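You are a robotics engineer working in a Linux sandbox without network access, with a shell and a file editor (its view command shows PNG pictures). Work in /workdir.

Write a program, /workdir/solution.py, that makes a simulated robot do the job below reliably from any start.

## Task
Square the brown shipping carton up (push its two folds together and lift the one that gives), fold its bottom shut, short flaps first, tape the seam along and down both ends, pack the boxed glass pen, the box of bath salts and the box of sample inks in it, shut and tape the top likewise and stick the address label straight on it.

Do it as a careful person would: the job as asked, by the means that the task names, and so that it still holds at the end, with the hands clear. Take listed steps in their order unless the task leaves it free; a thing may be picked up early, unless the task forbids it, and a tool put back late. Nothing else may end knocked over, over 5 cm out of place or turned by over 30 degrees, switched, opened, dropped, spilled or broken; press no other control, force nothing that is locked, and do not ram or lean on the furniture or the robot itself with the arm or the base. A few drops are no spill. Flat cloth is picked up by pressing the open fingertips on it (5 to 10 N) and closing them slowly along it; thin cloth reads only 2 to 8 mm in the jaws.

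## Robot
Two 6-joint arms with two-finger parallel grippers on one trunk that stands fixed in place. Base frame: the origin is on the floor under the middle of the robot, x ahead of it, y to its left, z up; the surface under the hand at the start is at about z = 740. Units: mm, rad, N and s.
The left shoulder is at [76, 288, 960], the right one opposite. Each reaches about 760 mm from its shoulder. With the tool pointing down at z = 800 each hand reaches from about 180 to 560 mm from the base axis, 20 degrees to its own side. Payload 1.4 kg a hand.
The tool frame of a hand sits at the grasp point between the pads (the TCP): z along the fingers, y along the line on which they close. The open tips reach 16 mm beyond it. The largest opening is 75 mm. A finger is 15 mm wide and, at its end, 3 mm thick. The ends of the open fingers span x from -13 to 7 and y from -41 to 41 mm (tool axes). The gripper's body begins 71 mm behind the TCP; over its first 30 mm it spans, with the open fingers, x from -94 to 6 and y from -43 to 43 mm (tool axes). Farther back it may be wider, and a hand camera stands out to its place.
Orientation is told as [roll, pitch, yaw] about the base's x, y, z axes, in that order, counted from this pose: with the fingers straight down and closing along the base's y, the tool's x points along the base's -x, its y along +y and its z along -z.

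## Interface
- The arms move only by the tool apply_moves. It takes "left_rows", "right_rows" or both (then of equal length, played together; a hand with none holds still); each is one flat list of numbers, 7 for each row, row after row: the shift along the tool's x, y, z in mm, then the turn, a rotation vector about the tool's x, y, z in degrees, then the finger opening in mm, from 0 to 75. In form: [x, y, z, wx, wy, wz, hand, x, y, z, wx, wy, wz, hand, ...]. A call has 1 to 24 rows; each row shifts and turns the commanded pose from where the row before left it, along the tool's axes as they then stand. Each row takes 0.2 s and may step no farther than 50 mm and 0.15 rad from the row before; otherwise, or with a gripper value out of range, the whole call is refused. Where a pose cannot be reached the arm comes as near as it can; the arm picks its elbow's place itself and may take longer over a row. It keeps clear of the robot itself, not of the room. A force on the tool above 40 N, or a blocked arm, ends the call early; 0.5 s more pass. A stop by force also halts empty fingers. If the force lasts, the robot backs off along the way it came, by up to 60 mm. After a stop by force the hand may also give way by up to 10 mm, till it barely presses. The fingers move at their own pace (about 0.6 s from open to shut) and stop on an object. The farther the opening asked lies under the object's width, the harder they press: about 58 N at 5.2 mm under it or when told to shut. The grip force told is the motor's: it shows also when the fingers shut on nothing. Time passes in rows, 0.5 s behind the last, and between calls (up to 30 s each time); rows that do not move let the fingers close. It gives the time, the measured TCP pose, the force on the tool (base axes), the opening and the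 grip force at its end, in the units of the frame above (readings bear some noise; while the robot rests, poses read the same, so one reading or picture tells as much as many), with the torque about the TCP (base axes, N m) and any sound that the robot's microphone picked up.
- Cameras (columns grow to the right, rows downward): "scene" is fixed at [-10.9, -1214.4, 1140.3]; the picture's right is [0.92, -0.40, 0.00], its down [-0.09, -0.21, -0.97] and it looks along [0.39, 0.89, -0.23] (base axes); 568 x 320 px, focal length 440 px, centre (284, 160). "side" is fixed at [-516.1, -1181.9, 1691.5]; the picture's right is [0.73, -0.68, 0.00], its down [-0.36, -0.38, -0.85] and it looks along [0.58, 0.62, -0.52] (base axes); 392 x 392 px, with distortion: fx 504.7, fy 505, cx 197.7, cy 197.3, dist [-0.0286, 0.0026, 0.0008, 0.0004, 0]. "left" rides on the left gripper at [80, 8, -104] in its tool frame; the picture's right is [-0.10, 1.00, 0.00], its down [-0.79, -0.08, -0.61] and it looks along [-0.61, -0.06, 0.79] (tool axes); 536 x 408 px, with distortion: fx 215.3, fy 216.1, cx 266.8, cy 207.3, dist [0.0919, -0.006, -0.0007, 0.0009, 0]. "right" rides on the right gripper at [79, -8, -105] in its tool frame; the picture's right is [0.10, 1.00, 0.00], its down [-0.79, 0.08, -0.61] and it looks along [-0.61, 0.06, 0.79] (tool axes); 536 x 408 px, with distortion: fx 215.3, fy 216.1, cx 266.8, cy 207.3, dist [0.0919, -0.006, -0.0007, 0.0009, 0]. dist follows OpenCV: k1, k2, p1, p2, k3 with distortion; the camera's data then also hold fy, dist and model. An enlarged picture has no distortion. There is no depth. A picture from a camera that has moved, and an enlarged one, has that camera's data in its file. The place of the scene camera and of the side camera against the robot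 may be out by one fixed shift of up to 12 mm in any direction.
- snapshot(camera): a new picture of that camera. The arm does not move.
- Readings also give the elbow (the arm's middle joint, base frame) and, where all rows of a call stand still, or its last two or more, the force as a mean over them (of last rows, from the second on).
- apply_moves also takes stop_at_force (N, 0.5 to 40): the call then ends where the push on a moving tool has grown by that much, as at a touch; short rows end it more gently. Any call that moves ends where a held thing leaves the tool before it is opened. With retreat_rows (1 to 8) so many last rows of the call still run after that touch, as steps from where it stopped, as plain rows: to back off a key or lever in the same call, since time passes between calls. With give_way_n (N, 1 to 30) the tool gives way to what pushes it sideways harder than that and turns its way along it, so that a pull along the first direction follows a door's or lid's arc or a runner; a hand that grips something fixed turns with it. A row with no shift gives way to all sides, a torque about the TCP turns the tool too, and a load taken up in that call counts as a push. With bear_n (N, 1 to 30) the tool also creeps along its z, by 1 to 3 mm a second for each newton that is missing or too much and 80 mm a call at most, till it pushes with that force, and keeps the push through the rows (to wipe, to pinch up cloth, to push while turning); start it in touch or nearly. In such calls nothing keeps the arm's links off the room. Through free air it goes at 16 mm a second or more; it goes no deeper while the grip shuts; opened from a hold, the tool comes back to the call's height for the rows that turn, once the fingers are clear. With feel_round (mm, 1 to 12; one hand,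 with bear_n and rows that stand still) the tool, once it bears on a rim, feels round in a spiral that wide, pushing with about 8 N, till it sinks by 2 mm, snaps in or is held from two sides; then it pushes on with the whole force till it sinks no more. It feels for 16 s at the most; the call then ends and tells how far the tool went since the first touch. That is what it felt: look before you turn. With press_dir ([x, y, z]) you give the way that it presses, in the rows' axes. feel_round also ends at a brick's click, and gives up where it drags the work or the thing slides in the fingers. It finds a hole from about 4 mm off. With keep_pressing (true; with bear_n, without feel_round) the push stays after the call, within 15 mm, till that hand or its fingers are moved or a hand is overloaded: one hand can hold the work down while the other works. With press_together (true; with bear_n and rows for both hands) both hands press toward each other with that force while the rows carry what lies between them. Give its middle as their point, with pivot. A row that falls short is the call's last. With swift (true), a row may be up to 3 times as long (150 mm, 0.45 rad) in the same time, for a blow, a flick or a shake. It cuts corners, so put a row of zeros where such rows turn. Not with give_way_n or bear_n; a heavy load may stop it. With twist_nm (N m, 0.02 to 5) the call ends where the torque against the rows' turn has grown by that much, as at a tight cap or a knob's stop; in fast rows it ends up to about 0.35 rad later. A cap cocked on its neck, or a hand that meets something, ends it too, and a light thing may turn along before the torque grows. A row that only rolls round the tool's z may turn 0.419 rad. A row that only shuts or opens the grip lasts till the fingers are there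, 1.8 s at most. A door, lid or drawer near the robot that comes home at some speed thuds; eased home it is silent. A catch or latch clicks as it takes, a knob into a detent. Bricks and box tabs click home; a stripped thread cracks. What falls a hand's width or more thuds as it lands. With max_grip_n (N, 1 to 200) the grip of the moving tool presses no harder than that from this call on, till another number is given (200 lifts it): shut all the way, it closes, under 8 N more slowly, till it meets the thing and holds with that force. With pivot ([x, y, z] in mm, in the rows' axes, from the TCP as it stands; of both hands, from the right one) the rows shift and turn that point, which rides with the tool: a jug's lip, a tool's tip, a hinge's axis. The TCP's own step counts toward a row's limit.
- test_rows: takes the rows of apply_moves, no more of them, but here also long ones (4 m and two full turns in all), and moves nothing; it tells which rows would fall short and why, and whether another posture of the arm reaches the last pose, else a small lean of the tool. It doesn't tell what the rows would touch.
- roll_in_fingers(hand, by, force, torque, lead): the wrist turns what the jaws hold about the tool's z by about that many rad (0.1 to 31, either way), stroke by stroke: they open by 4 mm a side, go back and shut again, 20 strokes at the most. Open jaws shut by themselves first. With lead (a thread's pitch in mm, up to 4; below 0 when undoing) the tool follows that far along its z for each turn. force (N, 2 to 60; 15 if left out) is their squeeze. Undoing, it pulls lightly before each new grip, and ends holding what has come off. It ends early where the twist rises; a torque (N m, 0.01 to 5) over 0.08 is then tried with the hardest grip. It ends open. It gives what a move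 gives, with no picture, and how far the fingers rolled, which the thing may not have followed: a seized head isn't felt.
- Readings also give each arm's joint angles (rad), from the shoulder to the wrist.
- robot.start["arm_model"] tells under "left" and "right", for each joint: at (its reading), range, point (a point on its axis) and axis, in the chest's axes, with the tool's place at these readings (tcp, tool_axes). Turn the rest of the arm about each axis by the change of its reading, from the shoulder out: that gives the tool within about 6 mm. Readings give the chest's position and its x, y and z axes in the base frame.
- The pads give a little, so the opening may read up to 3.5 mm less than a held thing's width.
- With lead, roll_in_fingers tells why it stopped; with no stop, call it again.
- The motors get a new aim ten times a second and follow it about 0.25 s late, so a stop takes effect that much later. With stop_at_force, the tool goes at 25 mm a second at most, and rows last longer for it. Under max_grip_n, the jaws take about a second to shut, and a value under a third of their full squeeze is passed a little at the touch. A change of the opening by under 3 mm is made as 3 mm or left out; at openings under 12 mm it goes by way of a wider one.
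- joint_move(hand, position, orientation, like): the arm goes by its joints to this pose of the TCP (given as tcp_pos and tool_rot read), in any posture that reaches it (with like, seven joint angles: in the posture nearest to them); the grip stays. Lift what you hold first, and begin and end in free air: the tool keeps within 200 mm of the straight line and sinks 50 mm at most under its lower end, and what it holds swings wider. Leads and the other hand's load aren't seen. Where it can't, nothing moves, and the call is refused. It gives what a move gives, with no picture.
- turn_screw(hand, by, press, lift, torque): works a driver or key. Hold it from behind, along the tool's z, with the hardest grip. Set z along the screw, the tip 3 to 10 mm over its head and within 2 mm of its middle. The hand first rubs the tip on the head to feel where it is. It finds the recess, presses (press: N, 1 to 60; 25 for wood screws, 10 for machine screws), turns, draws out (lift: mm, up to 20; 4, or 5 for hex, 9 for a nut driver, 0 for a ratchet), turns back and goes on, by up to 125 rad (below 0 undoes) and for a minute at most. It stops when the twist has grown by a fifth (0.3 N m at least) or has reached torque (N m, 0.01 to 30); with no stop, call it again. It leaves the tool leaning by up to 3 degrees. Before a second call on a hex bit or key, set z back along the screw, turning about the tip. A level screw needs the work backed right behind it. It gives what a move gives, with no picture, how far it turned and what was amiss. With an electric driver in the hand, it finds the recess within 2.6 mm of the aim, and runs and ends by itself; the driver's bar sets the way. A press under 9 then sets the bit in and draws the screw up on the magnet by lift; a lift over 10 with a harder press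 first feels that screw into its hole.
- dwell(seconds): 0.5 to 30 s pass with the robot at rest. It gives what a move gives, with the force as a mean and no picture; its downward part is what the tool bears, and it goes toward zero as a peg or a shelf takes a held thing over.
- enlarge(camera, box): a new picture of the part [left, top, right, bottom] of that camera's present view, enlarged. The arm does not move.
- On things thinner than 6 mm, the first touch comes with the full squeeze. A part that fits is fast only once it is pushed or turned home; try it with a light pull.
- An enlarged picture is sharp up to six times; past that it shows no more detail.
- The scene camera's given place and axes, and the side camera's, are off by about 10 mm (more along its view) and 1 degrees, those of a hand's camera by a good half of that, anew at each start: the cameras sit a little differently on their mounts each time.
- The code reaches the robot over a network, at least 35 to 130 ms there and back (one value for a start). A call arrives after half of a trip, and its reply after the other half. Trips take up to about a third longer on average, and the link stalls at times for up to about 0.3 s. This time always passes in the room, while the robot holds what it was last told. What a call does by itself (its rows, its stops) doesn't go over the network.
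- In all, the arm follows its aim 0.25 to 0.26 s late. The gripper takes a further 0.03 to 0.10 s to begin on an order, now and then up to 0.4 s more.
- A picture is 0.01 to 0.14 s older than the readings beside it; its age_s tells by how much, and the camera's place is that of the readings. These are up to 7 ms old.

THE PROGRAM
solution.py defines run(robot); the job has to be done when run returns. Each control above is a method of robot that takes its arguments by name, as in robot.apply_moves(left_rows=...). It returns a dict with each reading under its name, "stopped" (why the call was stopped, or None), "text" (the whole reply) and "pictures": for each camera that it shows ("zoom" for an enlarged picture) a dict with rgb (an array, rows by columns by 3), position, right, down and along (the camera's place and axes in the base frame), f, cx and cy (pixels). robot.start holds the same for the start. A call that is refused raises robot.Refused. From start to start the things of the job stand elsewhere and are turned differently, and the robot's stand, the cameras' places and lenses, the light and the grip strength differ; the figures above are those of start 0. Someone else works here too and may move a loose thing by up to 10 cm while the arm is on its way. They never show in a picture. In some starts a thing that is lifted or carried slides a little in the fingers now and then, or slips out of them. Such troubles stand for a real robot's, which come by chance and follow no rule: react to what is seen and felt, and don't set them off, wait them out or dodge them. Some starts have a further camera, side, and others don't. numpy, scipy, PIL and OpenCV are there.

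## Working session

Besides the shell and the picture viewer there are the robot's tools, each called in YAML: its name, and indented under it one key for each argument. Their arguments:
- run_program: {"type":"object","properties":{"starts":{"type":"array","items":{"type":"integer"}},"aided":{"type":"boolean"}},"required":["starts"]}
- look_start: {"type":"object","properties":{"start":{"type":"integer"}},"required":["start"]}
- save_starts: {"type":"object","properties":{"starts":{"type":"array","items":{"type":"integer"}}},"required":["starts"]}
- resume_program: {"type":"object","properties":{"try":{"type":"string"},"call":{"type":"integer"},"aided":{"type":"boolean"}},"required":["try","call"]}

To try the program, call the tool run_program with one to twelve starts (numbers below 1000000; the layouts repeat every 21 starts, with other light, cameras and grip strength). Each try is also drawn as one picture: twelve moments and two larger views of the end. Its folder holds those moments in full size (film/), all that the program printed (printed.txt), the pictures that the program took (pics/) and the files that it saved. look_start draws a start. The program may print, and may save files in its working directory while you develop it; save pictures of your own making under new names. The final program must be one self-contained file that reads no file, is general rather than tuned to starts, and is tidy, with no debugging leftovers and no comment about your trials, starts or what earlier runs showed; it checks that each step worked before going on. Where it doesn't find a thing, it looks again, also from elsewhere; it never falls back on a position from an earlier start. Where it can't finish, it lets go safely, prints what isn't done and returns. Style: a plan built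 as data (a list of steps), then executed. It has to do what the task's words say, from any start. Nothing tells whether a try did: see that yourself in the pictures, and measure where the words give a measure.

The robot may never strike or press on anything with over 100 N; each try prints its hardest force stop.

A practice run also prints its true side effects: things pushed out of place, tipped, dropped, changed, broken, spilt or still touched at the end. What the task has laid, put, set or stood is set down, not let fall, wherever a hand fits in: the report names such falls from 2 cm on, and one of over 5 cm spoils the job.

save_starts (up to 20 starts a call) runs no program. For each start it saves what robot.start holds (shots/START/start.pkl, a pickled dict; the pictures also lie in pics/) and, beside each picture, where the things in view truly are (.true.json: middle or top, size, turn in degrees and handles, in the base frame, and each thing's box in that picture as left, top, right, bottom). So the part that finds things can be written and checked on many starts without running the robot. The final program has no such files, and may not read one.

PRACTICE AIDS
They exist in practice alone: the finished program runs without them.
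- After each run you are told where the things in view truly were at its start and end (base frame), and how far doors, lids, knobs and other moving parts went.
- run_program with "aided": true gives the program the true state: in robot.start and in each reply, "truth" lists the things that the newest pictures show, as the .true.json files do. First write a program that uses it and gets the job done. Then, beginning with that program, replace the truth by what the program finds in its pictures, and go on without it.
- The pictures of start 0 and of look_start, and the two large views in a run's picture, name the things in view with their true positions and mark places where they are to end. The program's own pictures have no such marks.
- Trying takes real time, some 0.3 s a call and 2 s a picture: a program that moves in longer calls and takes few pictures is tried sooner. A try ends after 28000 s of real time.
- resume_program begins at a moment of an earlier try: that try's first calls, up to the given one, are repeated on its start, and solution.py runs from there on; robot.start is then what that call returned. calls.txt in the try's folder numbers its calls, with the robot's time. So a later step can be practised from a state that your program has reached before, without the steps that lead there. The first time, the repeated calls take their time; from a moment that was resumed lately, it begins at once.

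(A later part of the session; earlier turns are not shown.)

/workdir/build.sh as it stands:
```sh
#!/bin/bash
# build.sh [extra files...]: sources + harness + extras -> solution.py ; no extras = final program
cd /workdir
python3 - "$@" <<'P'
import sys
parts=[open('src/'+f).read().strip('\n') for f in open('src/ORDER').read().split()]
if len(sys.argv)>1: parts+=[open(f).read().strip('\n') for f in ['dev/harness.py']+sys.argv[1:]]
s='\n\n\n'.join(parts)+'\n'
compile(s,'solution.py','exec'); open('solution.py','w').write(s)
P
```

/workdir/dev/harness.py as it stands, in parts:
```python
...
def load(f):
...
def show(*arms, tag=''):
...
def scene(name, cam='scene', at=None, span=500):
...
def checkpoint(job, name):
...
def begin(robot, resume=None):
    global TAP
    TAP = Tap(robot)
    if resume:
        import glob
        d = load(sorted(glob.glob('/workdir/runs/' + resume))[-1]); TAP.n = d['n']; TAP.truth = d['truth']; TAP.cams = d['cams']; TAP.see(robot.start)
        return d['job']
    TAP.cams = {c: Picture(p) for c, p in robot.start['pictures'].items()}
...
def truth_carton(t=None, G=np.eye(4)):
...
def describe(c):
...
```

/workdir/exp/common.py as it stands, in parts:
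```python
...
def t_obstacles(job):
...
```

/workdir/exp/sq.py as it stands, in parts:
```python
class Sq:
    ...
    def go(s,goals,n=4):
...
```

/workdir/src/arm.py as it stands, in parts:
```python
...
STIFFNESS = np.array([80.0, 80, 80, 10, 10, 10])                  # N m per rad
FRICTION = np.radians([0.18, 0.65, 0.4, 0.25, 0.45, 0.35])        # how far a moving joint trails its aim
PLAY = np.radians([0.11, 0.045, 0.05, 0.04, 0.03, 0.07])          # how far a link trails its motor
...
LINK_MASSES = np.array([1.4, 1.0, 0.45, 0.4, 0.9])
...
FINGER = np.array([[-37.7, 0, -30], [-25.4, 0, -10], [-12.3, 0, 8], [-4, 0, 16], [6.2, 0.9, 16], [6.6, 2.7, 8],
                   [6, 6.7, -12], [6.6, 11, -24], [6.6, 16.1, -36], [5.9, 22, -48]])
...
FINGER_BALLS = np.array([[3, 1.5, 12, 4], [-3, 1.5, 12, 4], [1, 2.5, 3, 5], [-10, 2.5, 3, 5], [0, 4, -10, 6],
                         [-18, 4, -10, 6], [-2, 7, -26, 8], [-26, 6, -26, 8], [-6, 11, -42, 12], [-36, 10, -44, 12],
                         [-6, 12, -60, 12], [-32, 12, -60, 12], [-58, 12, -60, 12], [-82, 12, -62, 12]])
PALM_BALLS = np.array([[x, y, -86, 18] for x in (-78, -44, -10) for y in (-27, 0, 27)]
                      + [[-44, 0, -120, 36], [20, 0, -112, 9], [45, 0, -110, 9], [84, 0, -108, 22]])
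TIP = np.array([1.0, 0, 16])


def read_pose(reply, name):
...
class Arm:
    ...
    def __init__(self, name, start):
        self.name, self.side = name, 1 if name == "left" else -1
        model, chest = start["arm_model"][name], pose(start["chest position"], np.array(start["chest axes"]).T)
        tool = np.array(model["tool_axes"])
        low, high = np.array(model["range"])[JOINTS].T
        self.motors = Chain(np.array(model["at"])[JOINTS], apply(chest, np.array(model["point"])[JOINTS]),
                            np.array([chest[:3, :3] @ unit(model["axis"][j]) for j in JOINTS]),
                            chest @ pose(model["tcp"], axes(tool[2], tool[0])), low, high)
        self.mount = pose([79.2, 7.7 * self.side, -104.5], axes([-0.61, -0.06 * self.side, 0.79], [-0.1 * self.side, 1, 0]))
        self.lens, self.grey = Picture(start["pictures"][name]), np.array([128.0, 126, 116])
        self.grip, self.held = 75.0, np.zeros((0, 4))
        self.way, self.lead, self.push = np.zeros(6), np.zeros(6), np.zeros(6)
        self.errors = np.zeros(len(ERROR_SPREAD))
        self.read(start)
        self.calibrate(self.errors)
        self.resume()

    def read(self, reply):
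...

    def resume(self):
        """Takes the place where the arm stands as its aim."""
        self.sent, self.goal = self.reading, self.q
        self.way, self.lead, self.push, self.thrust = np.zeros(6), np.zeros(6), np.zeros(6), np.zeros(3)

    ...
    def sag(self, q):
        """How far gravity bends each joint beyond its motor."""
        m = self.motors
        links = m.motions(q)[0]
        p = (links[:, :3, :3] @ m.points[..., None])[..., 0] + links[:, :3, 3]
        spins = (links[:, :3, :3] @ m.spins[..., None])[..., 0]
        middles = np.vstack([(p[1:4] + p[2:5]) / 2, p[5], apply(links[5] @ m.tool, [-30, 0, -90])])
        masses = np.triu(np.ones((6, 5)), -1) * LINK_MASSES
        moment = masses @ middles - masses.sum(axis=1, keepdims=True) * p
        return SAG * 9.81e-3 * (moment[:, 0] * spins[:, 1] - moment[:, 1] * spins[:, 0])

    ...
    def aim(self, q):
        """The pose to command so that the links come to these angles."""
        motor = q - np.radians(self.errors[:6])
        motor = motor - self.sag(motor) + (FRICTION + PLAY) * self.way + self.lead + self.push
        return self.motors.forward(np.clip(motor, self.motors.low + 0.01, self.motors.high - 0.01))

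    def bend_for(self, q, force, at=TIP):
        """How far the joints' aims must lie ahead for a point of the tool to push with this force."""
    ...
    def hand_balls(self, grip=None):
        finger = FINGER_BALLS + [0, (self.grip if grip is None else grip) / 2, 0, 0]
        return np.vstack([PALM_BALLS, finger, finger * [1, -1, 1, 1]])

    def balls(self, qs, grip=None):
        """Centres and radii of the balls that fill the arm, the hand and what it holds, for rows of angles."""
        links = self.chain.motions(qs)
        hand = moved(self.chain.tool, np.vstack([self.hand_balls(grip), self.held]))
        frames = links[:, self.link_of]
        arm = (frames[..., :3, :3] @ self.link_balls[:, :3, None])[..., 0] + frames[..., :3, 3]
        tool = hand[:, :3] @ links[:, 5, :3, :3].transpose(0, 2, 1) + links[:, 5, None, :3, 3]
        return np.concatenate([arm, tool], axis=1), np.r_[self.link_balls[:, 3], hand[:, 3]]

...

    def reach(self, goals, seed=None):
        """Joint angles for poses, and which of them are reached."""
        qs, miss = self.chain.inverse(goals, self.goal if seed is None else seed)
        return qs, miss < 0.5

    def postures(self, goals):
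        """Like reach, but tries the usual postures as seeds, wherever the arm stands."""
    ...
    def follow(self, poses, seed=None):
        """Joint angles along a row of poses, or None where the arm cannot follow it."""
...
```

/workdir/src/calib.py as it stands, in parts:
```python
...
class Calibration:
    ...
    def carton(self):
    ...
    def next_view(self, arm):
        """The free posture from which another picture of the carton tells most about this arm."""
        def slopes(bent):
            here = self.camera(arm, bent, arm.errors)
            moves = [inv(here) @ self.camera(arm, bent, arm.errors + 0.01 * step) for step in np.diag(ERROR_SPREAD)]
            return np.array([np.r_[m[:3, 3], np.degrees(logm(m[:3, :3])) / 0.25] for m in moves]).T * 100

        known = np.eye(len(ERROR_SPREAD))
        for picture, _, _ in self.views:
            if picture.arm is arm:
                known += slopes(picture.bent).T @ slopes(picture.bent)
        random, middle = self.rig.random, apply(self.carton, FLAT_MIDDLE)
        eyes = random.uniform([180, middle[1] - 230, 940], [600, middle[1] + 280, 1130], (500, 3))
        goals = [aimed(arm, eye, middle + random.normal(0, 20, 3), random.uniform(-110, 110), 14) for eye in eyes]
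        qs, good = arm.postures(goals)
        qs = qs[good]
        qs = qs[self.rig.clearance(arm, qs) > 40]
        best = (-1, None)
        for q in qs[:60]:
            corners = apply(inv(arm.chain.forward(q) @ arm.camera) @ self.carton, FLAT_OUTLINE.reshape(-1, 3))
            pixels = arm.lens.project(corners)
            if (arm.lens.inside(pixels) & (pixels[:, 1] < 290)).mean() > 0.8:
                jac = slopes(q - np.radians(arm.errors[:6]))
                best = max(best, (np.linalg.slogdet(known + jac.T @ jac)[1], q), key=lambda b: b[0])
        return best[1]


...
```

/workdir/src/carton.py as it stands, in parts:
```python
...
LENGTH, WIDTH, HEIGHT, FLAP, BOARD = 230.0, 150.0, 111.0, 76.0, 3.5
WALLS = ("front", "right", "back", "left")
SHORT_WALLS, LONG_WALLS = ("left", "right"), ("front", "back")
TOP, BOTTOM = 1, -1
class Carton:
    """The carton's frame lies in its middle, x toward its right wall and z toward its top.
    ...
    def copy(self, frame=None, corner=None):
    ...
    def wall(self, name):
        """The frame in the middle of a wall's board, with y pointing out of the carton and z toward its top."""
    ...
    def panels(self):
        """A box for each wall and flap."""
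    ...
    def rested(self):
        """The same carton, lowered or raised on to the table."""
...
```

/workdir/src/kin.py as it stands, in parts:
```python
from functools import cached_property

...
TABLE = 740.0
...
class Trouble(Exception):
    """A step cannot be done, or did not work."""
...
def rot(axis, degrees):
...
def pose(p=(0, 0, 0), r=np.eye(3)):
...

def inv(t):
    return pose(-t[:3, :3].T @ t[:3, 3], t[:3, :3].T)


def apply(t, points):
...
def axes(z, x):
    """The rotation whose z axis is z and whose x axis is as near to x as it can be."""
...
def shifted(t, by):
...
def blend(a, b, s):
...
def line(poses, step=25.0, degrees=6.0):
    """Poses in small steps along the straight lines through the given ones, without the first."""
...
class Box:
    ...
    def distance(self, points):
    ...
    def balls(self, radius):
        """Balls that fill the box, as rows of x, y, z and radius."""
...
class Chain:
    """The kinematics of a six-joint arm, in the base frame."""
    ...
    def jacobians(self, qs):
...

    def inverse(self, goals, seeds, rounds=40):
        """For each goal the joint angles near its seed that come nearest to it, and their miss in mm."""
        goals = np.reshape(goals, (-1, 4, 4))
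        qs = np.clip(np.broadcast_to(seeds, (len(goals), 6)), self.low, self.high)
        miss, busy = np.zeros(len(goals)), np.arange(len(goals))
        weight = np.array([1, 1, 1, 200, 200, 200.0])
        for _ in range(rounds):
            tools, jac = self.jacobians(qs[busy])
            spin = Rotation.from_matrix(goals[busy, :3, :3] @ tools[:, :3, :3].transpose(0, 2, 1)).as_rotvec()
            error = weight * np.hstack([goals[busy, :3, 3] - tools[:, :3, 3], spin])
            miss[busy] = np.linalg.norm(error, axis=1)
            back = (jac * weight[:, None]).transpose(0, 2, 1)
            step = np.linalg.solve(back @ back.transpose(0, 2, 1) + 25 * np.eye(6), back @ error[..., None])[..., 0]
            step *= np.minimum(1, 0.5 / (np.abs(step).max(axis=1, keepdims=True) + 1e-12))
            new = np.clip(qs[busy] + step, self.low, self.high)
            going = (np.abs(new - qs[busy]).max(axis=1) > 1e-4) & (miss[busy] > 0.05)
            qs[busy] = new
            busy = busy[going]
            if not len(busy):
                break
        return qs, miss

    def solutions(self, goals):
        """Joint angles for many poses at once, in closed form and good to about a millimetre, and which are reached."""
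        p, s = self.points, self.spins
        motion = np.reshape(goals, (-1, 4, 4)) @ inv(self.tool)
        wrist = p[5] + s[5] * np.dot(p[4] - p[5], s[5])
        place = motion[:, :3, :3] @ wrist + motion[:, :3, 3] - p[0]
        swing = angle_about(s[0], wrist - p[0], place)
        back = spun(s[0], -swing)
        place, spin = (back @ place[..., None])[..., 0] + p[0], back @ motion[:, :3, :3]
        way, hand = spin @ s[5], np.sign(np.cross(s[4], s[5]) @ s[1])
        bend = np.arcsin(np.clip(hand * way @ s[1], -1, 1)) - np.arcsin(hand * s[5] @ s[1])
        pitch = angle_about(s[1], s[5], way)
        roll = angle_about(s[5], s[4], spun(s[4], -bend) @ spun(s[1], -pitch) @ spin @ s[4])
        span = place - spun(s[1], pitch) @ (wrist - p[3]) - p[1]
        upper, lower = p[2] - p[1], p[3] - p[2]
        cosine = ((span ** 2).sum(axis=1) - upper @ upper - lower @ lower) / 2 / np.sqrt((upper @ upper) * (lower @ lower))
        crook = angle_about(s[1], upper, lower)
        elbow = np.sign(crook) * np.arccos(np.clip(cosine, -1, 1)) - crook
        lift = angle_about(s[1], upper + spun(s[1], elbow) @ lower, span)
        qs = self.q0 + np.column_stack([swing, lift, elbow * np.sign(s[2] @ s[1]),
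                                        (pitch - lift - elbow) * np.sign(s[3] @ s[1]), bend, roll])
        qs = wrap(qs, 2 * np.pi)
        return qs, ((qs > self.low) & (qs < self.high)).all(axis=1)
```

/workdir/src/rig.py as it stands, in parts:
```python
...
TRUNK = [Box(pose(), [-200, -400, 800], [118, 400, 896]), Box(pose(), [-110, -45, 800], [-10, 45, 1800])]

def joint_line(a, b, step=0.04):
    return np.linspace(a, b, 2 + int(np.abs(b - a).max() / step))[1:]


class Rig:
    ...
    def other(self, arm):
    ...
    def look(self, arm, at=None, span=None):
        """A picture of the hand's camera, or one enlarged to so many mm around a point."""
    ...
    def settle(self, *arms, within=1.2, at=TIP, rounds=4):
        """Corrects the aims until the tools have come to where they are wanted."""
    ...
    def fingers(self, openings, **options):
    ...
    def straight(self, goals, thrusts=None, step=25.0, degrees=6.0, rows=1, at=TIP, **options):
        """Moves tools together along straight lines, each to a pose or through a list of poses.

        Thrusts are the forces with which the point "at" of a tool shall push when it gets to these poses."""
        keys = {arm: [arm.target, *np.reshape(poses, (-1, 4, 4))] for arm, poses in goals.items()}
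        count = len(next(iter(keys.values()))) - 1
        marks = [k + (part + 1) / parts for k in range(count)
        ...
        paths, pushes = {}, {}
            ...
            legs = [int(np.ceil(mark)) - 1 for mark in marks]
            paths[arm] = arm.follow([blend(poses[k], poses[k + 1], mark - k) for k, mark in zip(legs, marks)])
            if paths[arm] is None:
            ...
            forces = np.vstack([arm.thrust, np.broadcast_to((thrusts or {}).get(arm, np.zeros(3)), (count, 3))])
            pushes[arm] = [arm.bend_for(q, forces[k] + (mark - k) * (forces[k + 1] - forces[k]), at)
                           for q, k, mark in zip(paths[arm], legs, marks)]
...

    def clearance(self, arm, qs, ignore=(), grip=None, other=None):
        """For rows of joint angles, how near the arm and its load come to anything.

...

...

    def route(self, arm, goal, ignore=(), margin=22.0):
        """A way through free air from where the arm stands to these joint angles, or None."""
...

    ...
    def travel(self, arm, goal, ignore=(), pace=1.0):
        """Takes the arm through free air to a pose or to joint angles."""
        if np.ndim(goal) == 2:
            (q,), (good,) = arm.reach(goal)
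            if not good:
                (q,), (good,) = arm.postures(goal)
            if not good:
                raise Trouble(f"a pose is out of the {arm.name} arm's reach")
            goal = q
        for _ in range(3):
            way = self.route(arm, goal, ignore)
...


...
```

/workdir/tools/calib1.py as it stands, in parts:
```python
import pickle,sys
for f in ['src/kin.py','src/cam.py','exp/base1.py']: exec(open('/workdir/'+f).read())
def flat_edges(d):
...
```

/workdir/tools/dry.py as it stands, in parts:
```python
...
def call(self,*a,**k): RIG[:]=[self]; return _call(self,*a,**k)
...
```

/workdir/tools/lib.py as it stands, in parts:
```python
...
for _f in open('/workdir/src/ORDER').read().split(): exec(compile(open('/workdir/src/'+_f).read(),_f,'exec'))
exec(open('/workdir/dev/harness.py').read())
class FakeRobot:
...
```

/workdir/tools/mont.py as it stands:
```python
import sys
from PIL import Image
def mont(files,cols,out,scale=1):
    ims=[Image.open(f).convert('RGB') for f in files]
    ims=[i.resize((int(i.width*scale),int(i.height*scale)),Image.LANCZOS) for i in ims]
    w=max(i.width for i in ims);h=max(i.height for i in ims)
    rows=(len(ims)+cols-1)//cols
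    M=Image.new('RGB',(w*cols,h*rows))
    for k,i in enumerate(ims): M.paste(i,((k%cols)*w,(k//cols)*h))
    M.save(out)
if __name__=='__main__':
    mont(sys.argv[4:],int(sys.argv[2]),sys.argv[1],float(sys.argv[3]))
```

```bash
cd /workdir && cp -r src /tmp/src_old && python3 - <<'E'
import re
s=open('src/kin.py').read()
i=s.index('    def inverse('); j=s.index('    def solutions(')
s=s[:i]+s[j:].replace('def solutions(self, goals):','def inverse(self, goals):').replace('''"""Joint angles for many poses at once, in closed form and good to about a millimetre, and which are reached."""''','''"""The joint angles for many poses, and how far they keep from their limits (below 0: out of reach)."""''').replace("return qs, ((qs > self.low) & (qs < self.high)).all(axis=1)","return qs, np.minimum(qs - self.low, self.high - qs).min(axis=1)")
s=s.replace('''def inv(t):''','''def poses_of(places, turns):
    """Many poses at once."""
    t = np.zeros(np.broadcast_shapes(np.shape(places)[:-1], np.shape(turns)[:-2]) + (4, 4))
    t[..., :3, :3], t[..., :3, 3], t[..., 3, 3] = turns, places, 1
    return t


def inv(t):''')
open('src/kin.py','w').write(s)

s=open('src/arm.py').read()
i=s.index('    def reach(')
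s=s[:i]+'''    def follow(self, poses):
        """Joint angles along a row of poses, or None where the arm cannot follow it."""
        qs, slack = self.chain.inverse(poses)
        return qs if slack.min() > -0.03 and np.abs(np.diff(np.vstack([self.goal, qs]), axis=0)).max() < 0.7 else None
'''
s=s.replace("self.grip, self.held = 75.0, np.zeros((0, 4))","self.grip = 75.0\n        self.carry()")
s=s.replace('''    def resume(self):''','''    def carry(self, balls=(), weight=0.0, middle=(0, 0, 0)):
        """Tells what the hand holds: the balls that fill it, its weight and the middle of its mass, in the tool's frame."""
        self.held, self.weight, self.middle = np.reshape(balls, (-1, 4)), weight, np.array(middle, float)

    def resume(self):''')
s=s.replace('''        masses = np.triu(np.ones((6, 5)), -1) * LINK_MASSES
''','''        masses = np.triu(np.ones((6, 6)), -1) * np.r_[LINK_MASSES, self.weight / 9.81]
''').replace("apply(links[5] @ m.tool, [-30, 0, -90])])","apply(links[5] @ m.tool, [[-30, 0, -90], self.middle])])")
s=s.replace('''        motor = motor - self.sag(motor) + (FRICTION + PLAY) * self.way + self.lead + self.push
''','''        motor = motor - self.sag(motor) + (FRICTION + PLAY) * self.way + self.lead + self.push
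        motor = motor + self.bend_for(q, self.weight * Z, self.middle)
''')
s=s.replace('''TIP = np.array([1.0, 0, 16])
''','''TIP = np.array([1.0, 0, 16])
TIP_CORNERS = np.vstack([FINGER[2:6], FINGER[4:6] * [1, -1, 1]]) - TIP
''')
s=s.replace('''        finger = FINGER_BALLS + [0, (self.grip if grip is None else grip) / 2, 0, 0]
        return np.vstack([PALM_BALLS, finger, finger * [1, -1, 1, 1]])''','''        """The balls that fill the hand, those of the fingertips last."""
        finger = FINGER_BALLS[::-1] + [0, (self.grip if grip is None else grip) / 2, 0, 0]
        return np.vstack([PALM_BALLS, np.stack([finger, finger * [1, -1, 1, 1]], axis=1).reshape(-1, 4)])''')
s=s.replace("np.vstack([self.hand_balls(grip), self.held])","np.vstack([self.held, self.hand_balls(grip)])")
open('src/arm.py','w').write(s)

s=open('src/rig.py').read()
s=s.replace('''        keys = {arm: [arm.target, *np.reshape(poses, (-1, 4, 4))] for arm, poses in goals.items()}
''','''        point = {arm: pose(at[arm] if isinstance(at, dict) else at) for arm in goals}
        keys = {arm: np.array([arm.target, *np.reshape(poses, (-1, 4, 4))]) @ point[arm] for arm, poses in goals.items()}
''').replace("paths[arm] = arm.follow([blend(poses[k], poses[k + 1], mark - k) for k, mark in zip(legs, marks)])","paths[arm] = arm.follow([blend(poses[k], poses[k + 1], mark - k) for k, mark in zip(legs, marks)] @ inv(point[arm]))").replace("(forces[k + 1] - forces[k]), at)","(forces[k + 1] - forces[k]), point[arm][:3, 3])")
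i=s.index('    def clearance('); j=s.index('    def route(')
s=s[:i]+'''    def clearance(self, arm, qs, ignore=(), grip=None, other=None, touched=()):
        """For rows of joint angles, how near the arm and its load come to anything.

        The other arm counts where it stands, or at the given angles; ignore names obstacles, "table" or "arm".
        The touched boxes count as well, but not for the fingertips."""
        centres, radii = arm.balls(qs, grip)
        room = np.full(len(centres), 200.0)
        if "table" not in ignore:
            room = np.minimum(room, (centres[..., 2] - radii - TABLE).min(axis=1))
        for box in TRUNK:
            room = np.minimum(room, (box.distance(centres[:, 4:]) - radii[4:]).min(axis=1))
        shoulder = np.linalg.norm(centres[:, 14:, None] - centres[:, None, :4], axis=-1) - radii[14:, None] - radii[:4]
        room = np.minimum(room, shoulder.min(axis=(1, 2)))
        for name, boxes in self.obstacles.items():
            if name not in ignore:
                for box in boxes:
                    room = np.minimum(room, (box.distance(centres) - radii).min(axis=1))
        for box in touched:
            apart = box.distance(centres[:, :-8]) - radii[:-8]
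            room = np.minimum(room, (apart + np.where(radii[:-8] < 8.5, 8, 0)).min(axis=1))
        if "arm" not in ignore:
            partner = self.other(arm)
            theirs, their_radii = partner.balls(partner.goal if other is None else other)
            squares = ((centres ** 2).sum(-1)[:, :, None] + (theirs ** 2).sum(-1)[:, None]
                       - 2 * centres @ theirs.transpose(0, 2, 1))
            apart = np.sqrt(np.maximum(squares, 0)) - radii[:, None] - their_radii
            room = np.minimum(room, apart.min(axis=(1, 2)) - 8)
        return room

    def plan(self, arm, layers, costs=0.0, links=None, touched=None, others=None, room=5.0, **scene):
        """Finds the best row of poses, one out of each layer, or None.

        Links tell which choice may follow which; else any that differs little may. For each layer, touched gives
        boxes that only the fingertips may come near, and others the other arm's angles."""
        layers = np.asarray(layers)
        qs, slack = (a.reshape(layers.shape[:2] + a.shape[1:]) for a in arm.chain.inverse(layers))
        price = np.where(slack > 0, costs + 60 * np.maximum(0.3 - slack, 0) ** 2, np.inf)
        alive, totals, parents = [], None, []
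        for k in range(len(layers)):
            here = np.flatnonzero(np.isfinite(price[k]))
            if k and len(here):
                steps = np.abs(qs[k, here, None] - qs[k - 1, alive[-1]])
                allowed = steps.max(axis=2) < 0.9
                if links is not None:
                    allowed &= links[np.ix_(here, alive[-1])]
                ways = np.where(allowed, totals + 6 * (steps ** 2).sum(axis=2), np.inf)
                here, ways = here[allowed.any(axis=1)], ways[allowed.any(axis=1)]
            if not len(here):
                return None
            free = self.clearance(arm, qs[k, here], other=None if others is None else others[k],
                                  touched=touched[k] if touched else (), **scene)
            good = free >= room
            if not good.any():
                return None
            totals = price[k, here[good]] + 0.01 * np.maximum(25 - free[good], 0) ** 2
            if k:
                totals += ways[good].min(axis=1)
                parents.append(ways[good].argmin(axis=1))
            alive.append(here[good])
        picks = [np.argmin(totals)]
        for parent in parents[::-1]:
            picks.insert(0, parent[picks[0]])
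        picks = [options[pick] for options, pick in zip(alive, picks)]
        rows = np.arange(len(layers))
        return Way(layers[rows, picks], qs[rows, picks], picks, totals.min())

    def choose(self, arm, ways, costs=0.0, **options):
        """The best of several rows of poses, or None."""
        return self.plan(arm, np.swapaxes(ways, 0, 1), np.divide(costs, len(ways[0])), np.eye(len(ways), dtype=bool), **options)

    def plan_both(self, wishes):
        """Ways for both arms that keep clear of each other, or None. The wishes are the arguments of plan."""
        best = None
        for first, second in (self.arms, self.arms[::-1]):
            one = self.plan(first, **{**wishes[first], "ignore": (*wishes[first].get("ignore", ()), "arm")})
            if one is None:
                return None
            opening, first.grip = first.grip, wishes[first].get("grip", first.grip)
            two = self.plan(second, **wishes[second], others=one.qs)
            first.grip = opening
            if two is not None and (best is None or one.cost + two.cost < sum(way.cost for way in best.values())):
                best = {first: one, second: two}
        return best

'''+s[j:]
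s=s.replace('''            (q,), (good,) = arm.reach(goal)
            if not good:
                (q,), (good,) = arm.postures(goal)
            if not good:
                raise Trouble(f"a pose is out of the {arm.name} arm's reach")
            goal = q
''','''            (goal,), (slack,) = arm.chain.inverse(goal)
            if slack < -0.03:
                raise Trouble(f"a pose is out of the {arm.name} arm's reach")
''')
s=s.replace('''def joint_line(''','''Way = namedtuple("Way", "poses qs picks cost")


def joint_line(''').replace('''1800])]


Way''','''1800])]
Way''')
open('src/rig.py','w').write(s)
s=open('src/kin.py').read().replace("from functools import","from collections import namedtuple\nfrom functools import"); open('src/kin.py','w').write(s)
s=open('src/calib.py').read().replace('''        qs, good = arm.postures(goals)
        qs = qs[good]
''','''        qs, slack = arm.chain.inverse(goals)
        qs = qs[slack > 0]
'''); open('src/calib.py','w').write(s)
s=open('dev/harness.py').read().replace("        return d['job']","        for a in d['job'].rig.arms:\n            if not hasattr(a,'weight'): a.carry(a.held)\n            if not hasattr(a,'thrust'): a.thrust=np.zeros(3)\n        return d['job']"); open('dev/harness.py','w').write(s)
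E
cat > /tmp/g.py <<'E'
exec(open('/workdir/tools/lib.py').read())
job=load(glob.glob('/workdir/runs/018*/ck*')[0])['job']; R=job.rig.right; R.carry()
tool,jac=(a[0] for a in R.chain.jacobians(R.goal))
A=(jac.T/STIFFNESS[:,None]*1e-3)[:,[2,3,4]]; w=1/FRICTION
x=np.linalg.lstsq(A*w[:,None],R.lead*w,rcond=None)[0]; print(x,np.degrees(A@x),np.degrees(R.lead))
com=np.array([-x[2]/x[0],x[1]/x[0],0]); print(apply(inv(tool@inv(job.g)),tool[:3,3]+com))
E
python3 /tmp/g.py
```

```text
[  5.6 238.  -40.5] [-0.  -1.4 -1.2 -3.3 -1.5  0.3] [-0.1 -1.1 -1.3 -3.3 -1.4  0.5]
[-4.6  4.9 -7. ]
```

```bash
cd /workdir && cat > src/handling.py <<'E'
# ----------------------------------------------------------------------------------------------------------------------
# Handling the carton with the fingertips
# ----------------------------------------------------------------------------------------------------------------------


def downward_turns(count=90, rolls=16):
    """Orientations of a tool, spread evenly from straight down to a little above level."""
    k = np.arange(count) + 0.5
    heights, bearings = -1 + 1.15 * k / count, k * np.pi * (3 - np.sqrt(5))
    ways = np.column_stack([np.sqrt(1 - heights ** 2) * np.cos(bearings), np.sqrt(1 - heights ** 2) * np.sin(bearings), heights])
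    return np.array([axes(way, Z) @ rot(Z, roll) for way in ways for roll in np.arange(rolls) * 360 / rolls])


ANY_TURN = downward_turns()


def touching(point, normal, turns):
    """For each orientation, the tool's pose with which the fingertips touch a surface at this point."""
    depth = (-(normal @ turns) @ TIP_CORNERS.T).max(axis=-1)
    return poses_of(point + depth[..., None] * normal - turns @ TIP, turns)


def paired_turns(rolls, leans):
    """Orientations with which both open fingertips touch a face that looks along y, and which may follow which."""
    turns = np.array([rot(Y, roll) @ axes(-Y, X) @ rot(Y, lean) for roll in rolls for lean in leans])
    roll, lean = np.divmod(np.arange(len(turns)), len(leans))
    return turns, (roll[:, None] == roll) & (np.abs(lean[:, None] - lean) <= 2), np.tile(leans, len(rolls))


class Handling:
    """What the two hands do with the carton."""

    def __init__(self, rig):
        self.rig, self.carton = rig, None

    def place_carton(self, carton):
        self.carton = carton
        self.rig.obstacles["carton"] = list(carton.panels().values())

    def go_to(self, ways, grip):
        """Takes the hands through free air to where their ways begin."""
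        rig = self.rig
        rig.fingers({arm: grip for arm in ways})
        for arm, way in ways.items():
            rig.travel(arm, way.qs[0])
        rig.settle(*ways, within=2.0)

    def plan_carry(self, carton, keys, walls):
        """How both hands carry the carton between two opposite walls through these frames: ways and pushes, or None."""
        frames = [carton.copy(frame).rested().frame for frame in line([carton.frame, *keys], 70, 15)]
        frames = [carton.frame] * 2 + [shifted(frame, 22 * Z) for frame in [carton.frame] + frames] + frames[-1:] * 2
        stages = [carton.copy(frame) for frame in frames]
        turns, links, leans = paired_turns(np.arange(0, 360, 10), np.arange(-42, 43, 7))
        grasps = touching(Y * BOARD / 2, Y, turns)
        wishes, pushes = {}, {}
        for arm in self.rig.arms:
            name = max(walls, key=lambda wall: arm.side * carton.wall(wall)[1, 3])
            faces = np.array([stage.wall(name) for stage in stages])
            faces[[0, -1]] = faces[[0, -1]] @ pose(22 * Y)
            wishes[arm] = dict(layers=faces[:, None] @ grasps, costs=(leans / 30) ** 2, links=links, grip=75, ignore=("carton",),
                               touched=[list(stage.panels().values()) for stage in stages])
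            pushes[arm] = -faces[:, :3, 1]
        ways = self.rig.plan_both(wishes)
        return ways and (ways, pushes, stages[-1])

    def carry(self, ways, pushes, end, force=12.0):
        rig = self.rig
        self.go_to(ways, 75)
        rig.straight({arm: way.poses[[1, 1]] for arm, way in ways.items()}, {arm: [0 * Z, force * pushes[arm][1]] for arm in ways}, rows=4)
        self.note("clamped")
        rig.straight({arm: way.poses[2:-1] for arm, way in ways.items()}, {arm: force * pushes[arm][2:-1] for arm in ways}, step=15, degrees=4)
        self.note("carried")
        rig.straight({arm: way.poses[-2:] for arm, way in ways.items()}, rows=4)
        self.place_carton(end)

    def plan_strokes(self, strokes, angles, radii):
        """Ways for the closed fingertips to fold flaps through these angles, or None.

        Strokes give for each hand a flap and the place along its crease."""
        stages = []
        for angle in angles:
            stages.append(self.carton.copy())
            for flap, _ in strokes.values():
                stages[-1].flaps[flap] = angle
        wishes = {}
        for arm, (flap, along_crease) in strokes.items():
            faces = [stage.flap(*flap) for stage in stages]
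            layers = [touching(apply(face, [along_crease, BOARD / 2, radius]), face[:3, 1], ANY_TURN) for face, radius in zip(faces, radii)]
            layers.insert(0, poses_of(layers[0][:, :3, 3] + 16 * faces[0][:3, 1], ANY_TURN))
            wishes[arm] = dict(layers=layers, grip=0, ignore=("carton",), room=4,
                               touched=[list(stage.panels().values()) for stage in stages[:1] + stages])
        return self.rig.plan_both(wishes)
E
echo "kin.py cam.py fit.py arm.py rig.py carton.py calib.py handling.py" > src/ORDER
cat > exp/h.py <<'E'
class H(Handling):
    def see(s,tag=''):
        s.place_carton(truth_carton(G=s.job.G)); print(TAP.n,tag,describe(s.carton)); return s.carton
    def note(s,tag):
        if globals().get('DRY'): return
        show(*s.rig.arms); print(TAP.n,tag,describe(truth_carton(G=s.job.G)))
    def sync(s,tag=''):
        if not globals().get('DRY'): s.see(tag)
def hand(job):
    h=H(job.rig); h.job=job
    for k in list(job.rig.obstacles):
        if k=='c' or k in Carton(np.eye(4)).panels(): del job.rig.obstacles[k]
    return h
def tell(ways):
    for a,w in ways.items(): print(a.name,'cost',round(w.cost,1),'z',[p[:3,2].round(1).tolist() for p in w.poses[[1,len(w.poses)//2,-1]]],'q',np.degrees(w.qs[[1,-1]]).astype(int).tolist())
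def lying(x,y,yaw): return pose([x,y,0],rot(Z,yaw)@axes(X,-Y))
def bottom_up(x,y,yaw): return pose([x,y,0],rot(Z,yaw)@axes(-Z,-Y))
def upright(x,y,yaw): return pose([x,y,0],rot(Z,yaw)@axes(Z,-Y))
E
cat > /tmp/g.py <<'E'
exec(open('/workdir/tools/lib.py').read()); exec(open('/workdir/exp/h.py').read())
job=begin(FakeRobot(4),'013*/ck_0152*'); t_obstacles(job); h=hand(job); print(job.rig.obstacles.keys())
for x in (350,420,500):
  for y in (-260,-180,-100):
    s=''
    for yaw0,yaw1 in ((-20,-20),(0,0),(13,13),(-10,20),(0,30),(25,25)):
        c=Carton(lying(x,y,yaw0)).rested(); h.place_carton(c); t=time.time()
        r=h.plan_carry(c,[bottom_up(x,y,yaw1)],SHORT_WALLS); s+=(f'{sum(w.cost for w in r[0].values()):6.0f}' if r else '     -')
    print(x,y,s,round(time.time()-t,2))
E
python3 /tmp/g.py
```

```text
dict_keys(['board', 'red_tape_gun', 'label_feeder', 'bath_salts', 'sample_inks', 'pen'])
350 -260     53     -     -     -     -     - 0.18
350 -180     48    58     -     -     -     - 0.18
350 -100     44    54    76     -     -     - 0.2
420 -260     59     -     -     -     -     - 0.24
420 -180     55     -     -     -     -     - 0.21
420 -100      -    54     -     -     -     - 0.21
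500 -260      -     -     -     -     -     - 0.33
500 -180      -     -     -     -     -     - 0.26
500 -100      -    59     -     -     -     - 0.22
```

```bash
cd /workdir && cat > /tmp/g.py <<'E'
exec(open('/workdir/tools/lib.py').read()); exec(open('/workdir/exp/h.py').read())
job=begin(FakeRobot(4),'013*/ck_0152*'); t_obstacles(job); h=hand(job); job.rig.obstacles.clear()
cost=lambda r:(f'{sum(w.cost for w in r[0].values()):4.0f}' if r else '   -')
print('turn 90 at yaw -40..30 | bottom-up hold at yaw -40..50 | turn 180')
for x in (350,420,500,560):
  for y in (-260,-160,-60,40):
    s=''
    for yaw in range(-40,31,10):
        c=Carton(lying(x,y,yaw)).rested(); s+=cost(h.plan_carry(c,[bottom_up(x,y,yaw)],SHORT_WALLS))
    s+=' |'
    for yaw in range(-40,51,10):
        c=Carton(bottom_up(x,y,yaw)).rested(); s+=cost(h.plan_carry(c,[bottom_up(x,y,yaw)],SHORT_WALLS))
    s+=' |'
    for yaw in range(-30,21,10):
        c=Carton(bottom_up(x,y,yaw)).rested()
        for w in WALLS: c.flaps[w,BOTTOM]=90
        s+=cost(h.plan_carry(c,[lying(x,y,yaw),upright(x,y,yaw)],SHORT_WALLS))
    print(x,str(y).rjust(4),s)
E
python3 /tmp/g.py
```

```text
turn 90 at yaw -40..30 | bottom-up hold at yaw -40..50 | turn 180
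350 -260    -  60  53   -   -   -   -   - |  20  15  17  26  37  73   -   -   -   - |   -   -   -   -   -   -
350 -160    -  45  46  53  55   -   -   - |  32  15  10  11  18  29  40  91   -   - |   -   -   -   -   -   -
350  -60    -   -  62  40  48  71   -   - |  60  29  23  19  12  13  22  48  79   - |   -   -   -   -   -   -
350   40    -   -  89  65  44  39   -   - |  90  49  20  14  13  19  23  34  75   - |   -   -   -   -   -   -
420 -260    -   -  58   -   -   -   -   - |  28  17  14  19  32  58   -   -   -   - |   -   -   -   -   -   -
420 -160    -   -  40  51  69   -   -   - |  39  26  17  12  17  26  40   -   -   - |   -   -   -   -   -   -
420  -60    -   -  66  39  46  65   -   - |  49  24  17  19  14  13  25  38   -   - |   -   -   -   -   -   -
420   40    -   -   -  57  41  39  75   - |  56  31  19  11  14  18  19  28  49   - |   -   -   -   -   -   -
500 -260    -   -   -   -   -   -   -   - |  41  22  15  19  29  56   -   -   -   - |   -   -   -   -   -   -
500 -160    -   -   -  50   -   -   -   - |  43  30  21  14  18  27  40   -   -   - |   -   -   -   -   -   -
500  -60    -   -   -  38  46   -   -   - |  77  32  19  19  14  18  27  60   -   - |   -   -   -   -   -   -
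500   40    -   -   -   -  41  44   -   - |   -  41  27  16  14  15  19  33  84   - |   -   -   -   -   -   -
560 -260    -   -   -   -   -   -   -   - |   -  33  15  19  34   -   -   -   -   - |   -   -   -   -   -   -
560 -160    -   -   -  56   -   -   -   - |  63  34  23  15  18  34 103   -   -   - |   -   -   -   -   -   -
560  -60    -   -   -   -  51   -   -   - | 109  40  26  19  15  22  37 112   -   - |   -   -   -   -   -   -
560   40    -   -   -   -  38   -   -   - |   -  86  34  19  15  18  26  43 122   - |   -   -   -   -   -   -
```

```bash
cd /workdir && cat >> exp/h.py <<'E'
def move(h,*keys,walls=SHORT_WALLS,force=12):
    r=h.plan_carry(h.carton,keys,walls)
    if not r: raise Trouble('no carry')
    tell(r[0]); h.carry(*r,force=force); h.sync('free')
E
cat > exp/e8.py <<'E'
def run(robot):
    job=begin(robot,'013*/ck_0152*'); s=Sq(job); rig=job.rig; L,R=rig.arms; h=hand(job)
    for k in range(4): s.go({s.R:(shifted(s.R.target,(s.ex*.6+Z*.8)*22),0*Z)},2)
    R.lead*=0; L.lead*=0
    if globals().get('DRY'): h.place_carton(Carton(lying(382,-255,13)).rested())
    else: rig.look(R); rig.call('dwell',seconds=5); h.see(); print(TAP.truth['red_tape_gun'])
    t_obstacles(job)
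    move(h,lying(410,-150,-10)); move(h,bottom_up(410,-150,-10)); move(h,bottom_up(420,-150,12))
    scene('up',at=h.carton.frame[:3,3],span=600); checkpoint(job,'up')
E
./build.sh exp/common.py exp/sq.py exp/h.py exp/e8.py && python3 tools/dry.py 4 2>&1 | tail -12 | cut -c1-200
```

```text
left cost 6.8 z [[0.4, -0.9, -0.3], [0.1, -1.0, -0.2], [0.0, -1.0, -0.3]] q [[55, 39, 129, -60, 79, -34], [23, 38, 122, -32, 29, -66]]
right cost 38.4 z [[0.2, 0.8, -0.6], [0.2, 0.9, -0.4], [0.4, 0.8, -0.5]] q [[-35, 60, 76, 73, 42, 14], [-31, 38, 125, 20, 30, 51]]
left cost 15.6 z [[0.1, -1.0, -0.2], [-0.1, -1.0, -0.2], [-0.3, -0.9, -0.3]] q [[28, 48, 132, -73, 37, -74], [20, 57, 61, 63, 17, -60]]
right cost 34.5 z [[0.6, 0.8, -0.1], [0.4, 0.8, -0.4], [0.0, 0.8, -0.6]] q [[-29, 54, 141, -74, 9, 68], [-28, 41, 101, 69, 41, 62]]
left cost 4.7 z [[-0.1, -1.0, -0.2], [0.1, -1.0, -0.1], [0.3, -0.9, -0.2]] q [[23, 34, 115, -24, 22, -53], [30, 24, 144, -60, 48, -31]]
right cost 20.5 z [[0.3, 0.9, -0.3], [0.2, 0.9, -0.4], [0.2, 0.8, -0.6]] q [[-27, 41, 114, 44, 19, 37], [-23, 47, 85, 62, 37, 34]]
CHECKPOINT 176 up
dry ok: robot s 53 cpu s 2
```

resume_program:
  try: "013_start4"
  call: 152
  aided: true

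```text
start 4: the program crashed; ended at 322 s after 15 calls; force stops 0; side effects: none; picture: runs/019_start4/film.png
truly, at the start (base frame, mm): brown shipping carton middle [353.0, -154.0, 742.0], turned -77.0 degrees; boxed glass pen middle [313.0, 116.0, 756.0], turned 73.0 degrees; brown shipping carton inside top [305.0, -165.0, 818.0], turned -77.0 degrees; box of bath salts middle [478.0, 219.0, 760.0], turned -14.0 degrees; box of sample inks middle [436.0, 91.0, 762.0], turned -161.0 degrees; address label middle [581.0, 65.0, 815.0], turned -85.0 degrees; brown shipping carton left wall middle [344.0, -115.0, 748.0], turned to 2.0 degrees (shut 90.0, open 0.0); brown shipping carton front bottom flap middle [262.0, -175.0, 742.0], turned to 0.0 degrees (shut 90.0, open 0.0); brown shipping carton back wall middle [386.0, -301.0, 751.0], turned to 178.0 degrees (shut 90.0, open 0.0); brown shipping carton left bottom flap middle [257.0, -135.0, 748.0], turned to 0.0 degrees (shut 90.0, open 0.0); brown shipping carton back bottom flap middle [295.0, -321.0, 751.0], turned to 0.0 degrees (shut 90.0, open 0.0); brown shipping carton front top flap middle [445.0, -134.0, 742.0], turned to 0.0 degrees (shut 90.0, open 0.0); brown shipping carton left top flap middle [432.0, -95.0, 748.0], turned to 0.0 degrees (shut 90.0, open 0.0); brown shipping carton right wall middle [395.0, -340.0, 744.0], turned to 2.0 degrees (shut 90.0, open 0.0); brown shipping carton back top flap middle [478.0, -280.0, 751.0], turned to 0.0 degrees (shut 90.0, open 0.0); brown shipping carton right bottom flap middle [307.0, -359.0, 744.0], turned to -0.0 degrees (shut 90.0, open 0.0)
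truly, at the end (base frame, mm): brown shipping carton middle [429.0, -124.0, 742.0], turned -91.0 degrees; boxed glass pen middle [295.0, 322.0, 756.0], turned 79.0 degrees; brown shipping carton inside top [380.0, -124.0, 818.0], turned -91.0 degrees; box of bath salts middle [502.0, 368.0, 760.0], turned -1.0 degrees; box of sample inks middle [412.0, 321.0, 762.0], turned -151.0 degrees; address label middle [581.0, 65.0, 815.0], turned -85.0 degrees; brown shipping carton left wall middle [431.0, -38.0, 813.0], turned to 65.8 degrees (shut 90.0, open 0.0); brown shipping carton right wall middle [427.0, -272.0, 811.0], turned to 65.8 degrees (shut 90.0, open 0.0); brown shipping carton right bottom flap middle [337.0, -270.0, 811.0], turned to 0.0 degrees (shut 90.0, open 0.0); brown shipping carton left top flap middle [520.0, -40.0, 813.0], turned to 1.1 degrees (shut 90.0, open 0.0); brown shipping carton left bottom flap middle [341.0, -37.0, 813.0], turned to -0.0 degrees (shut 90.0, open 0.0); brown shipping carton right top flap middle [517.0, -273.0, 811.0], turned to -0.0 degrees (shut 90.0, open 0.0); brown shipping carton back wall middle [429.0, -186.0, 882.0], turned to 114.2 degrees (shut 90.0, open 0.0); brown shipping carton back bottom flap middle [335.0, -184.0, 882.0], turned to 0.0 degrees (shut 90.0, open 0.0); brown shipping carton front top flap middle [523.0, -126.0, 742.0], turned to 0.3 degrees (shut 90.0, open 0.0); brown shipping carton front bottom flap middle [336.0, -123.0, 742.0], turned to 1.0 degrees (shut 90.0, open 0.0)
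truly, parts that move: brown shipping carton left wall turns from 90 (shut) to 0 (open) degrees: 2 at the start, 2 to 133.9 on the way, 65.8 at the end; brown shipping carton front bottom flap turns from 90 (shut) to 0 (open) degrees: 0 at the start, 0 to 1.1 on the way, 1 at the end; brown shipping carton back wall turns from 90 (shut) to 0 (open) degrees: 178 at the start, 46.1 to 178 on the way, 114.2 at the end; brown shipping carton left bottom flap turns from 90 (shut) to 0 (open) degrees: 0 at the start, 0 to 0 on the way, -0 at the end; brown shipping carton back bottom flap turns from 90 (shut) to 0 (open) degrees: 0 at the start, 0 to 0 on the way, 0 at the end; brown shipping carton front top flap turns from 90 (shut) to 0 (open) degrees: 0 at the start, 0 to 0.3 on the way, 0.3 at the end; brown shipping carton left top flap turns from 90 (shut) to 0 (open) degrees: 0 at the start, 0 to 1.1 on the way, 1.1 at the end; brown shipping carton right wall turns from 90 (shut) to 0 (open) degrees: 2 at the start, 2 to 133.9 on the way, 65.8 at the end
158  at [ 381.8 -255.4  818.7] x [0.23, -0.97, 0.0] z [0.97, 0.23, -0.0] corner 91.5 bot(f,r,b,l) [ 0. -0.  0. -0.] top [ 0.3 -0.   0.   1.1]
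{'name': 'red tape gun', 'centre': [532.0, -566.0, 769.0], 'size': [307.0, 125.0, 58.0], 'yaw': 26.0, 'tilt': 0, 'foot_top_z': [740.0, 798.0], 'handles': [[455.0, -622.0, 769.0]], 'n': 91}
left cost 7.2 z [[0.3, -0.9, -0.3], [0.1, -1.0, -0.2], [-0.0, -0.9, -0.3]] q [[53, 39, 128, -58, 74, -25], [22, 39, 117, -22, 26, -61]]
right cost 34.0 z [[0.2, 0.8, -0.5], [0.3, 0.9, -0.4], [0.5, 0.7, -0.5]] q [[-36, 58, 81, 68, 37, 7], [-31, 36, 130, 7, 27, 49]]
165  l tip [ 355.7 -140.9  824.8] err [ 1.6 -2.6  6.3] dq [-0.  -0.2 -0.1 -1.  -0.2 -0. ] F [-3.  14.4  2. ] w 74.8
165  r tip [ 412.2 -373.7  822.6] err [2.3 0.5 3.7] dq [ 0.1  0.3 -1.1  1.3 -0.4  0.3] F [-0.9 -9.5 -0.2] w 75.0
165 clamped at [ 383.8 -256.4  818.8] x [0.25, -0.97, -0.0] z [0.97, 0.25, -0.0] corner 89.2 bot(f,r,b,l) [ 0. -0.  0. -0.] top [ 0.3 -0.   0.   1.1]
166  l tip [426.7 -39.9 827.9] err [-4.2 -8.4  9.6] dq [ 0.6 -0.2 -0.  -2.2 -2.   1.2] F [-0.8  6.4 -1.9] w 74.8
166  r tip [ 406.  -268.6  811.9] err [17.   1.  -6.7] dq [ 1.3  4.1 -2.8 -4.3 -1.2  5.3] F [ 0.3 -7.6 -4. ] w 75.0
166 carried at [ 413.3 -153.9  836. ] x [-0.12, -0.99, 0.12] z [0.99, -0.11, 0.05] corner 72.2 bot(f,r,b,l) [ 1.1 -0.   0.  -0. ] top [ 0.3 -0.   0.   1.1]
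167 free at [ 430.7 -146.6  812. ] x [0.0, -1.0, -0.0] z [1.0, 0.0, 0.0] corner 65.8 bot(f,r,b,l) [ 1.  0.  0. -0.] top [ 0.3 -0.   0.   1.1]
Traceback (most recent call last):
  File "solution.py", line 1369, in run
    move(h,lying(410,-150,-10)); move(h,bottom_up(410,-150,-10)); move(h,bottom_up(420,-150,12))
                                 ~~~~^^^^^^^^^^^^^^^^^^^^^^^^^^^
  File "solution.py", line 1358, in move
    if not r: raise Trouble('no carry')
              ^^^^^^^^^^^^^^^^^^^^^^^^^
<run_path>.Trouble: no carry
```

```bash
cd /workdir
ls runs/019_start4/film; python3 tools/mont.py /tmp/m.png 2 1 $(ls runs/019_start4/film/* | sed -n '6p;9p;11p;12p')
```

```text
00_288s.png
01_288s.png
02_288s.png
03_306s.png
04_306s.png
05_306s.png
06_306s.png
07_306s.png
08_306s.png
09_322s.png
10_322s.png
11_322s.png
```

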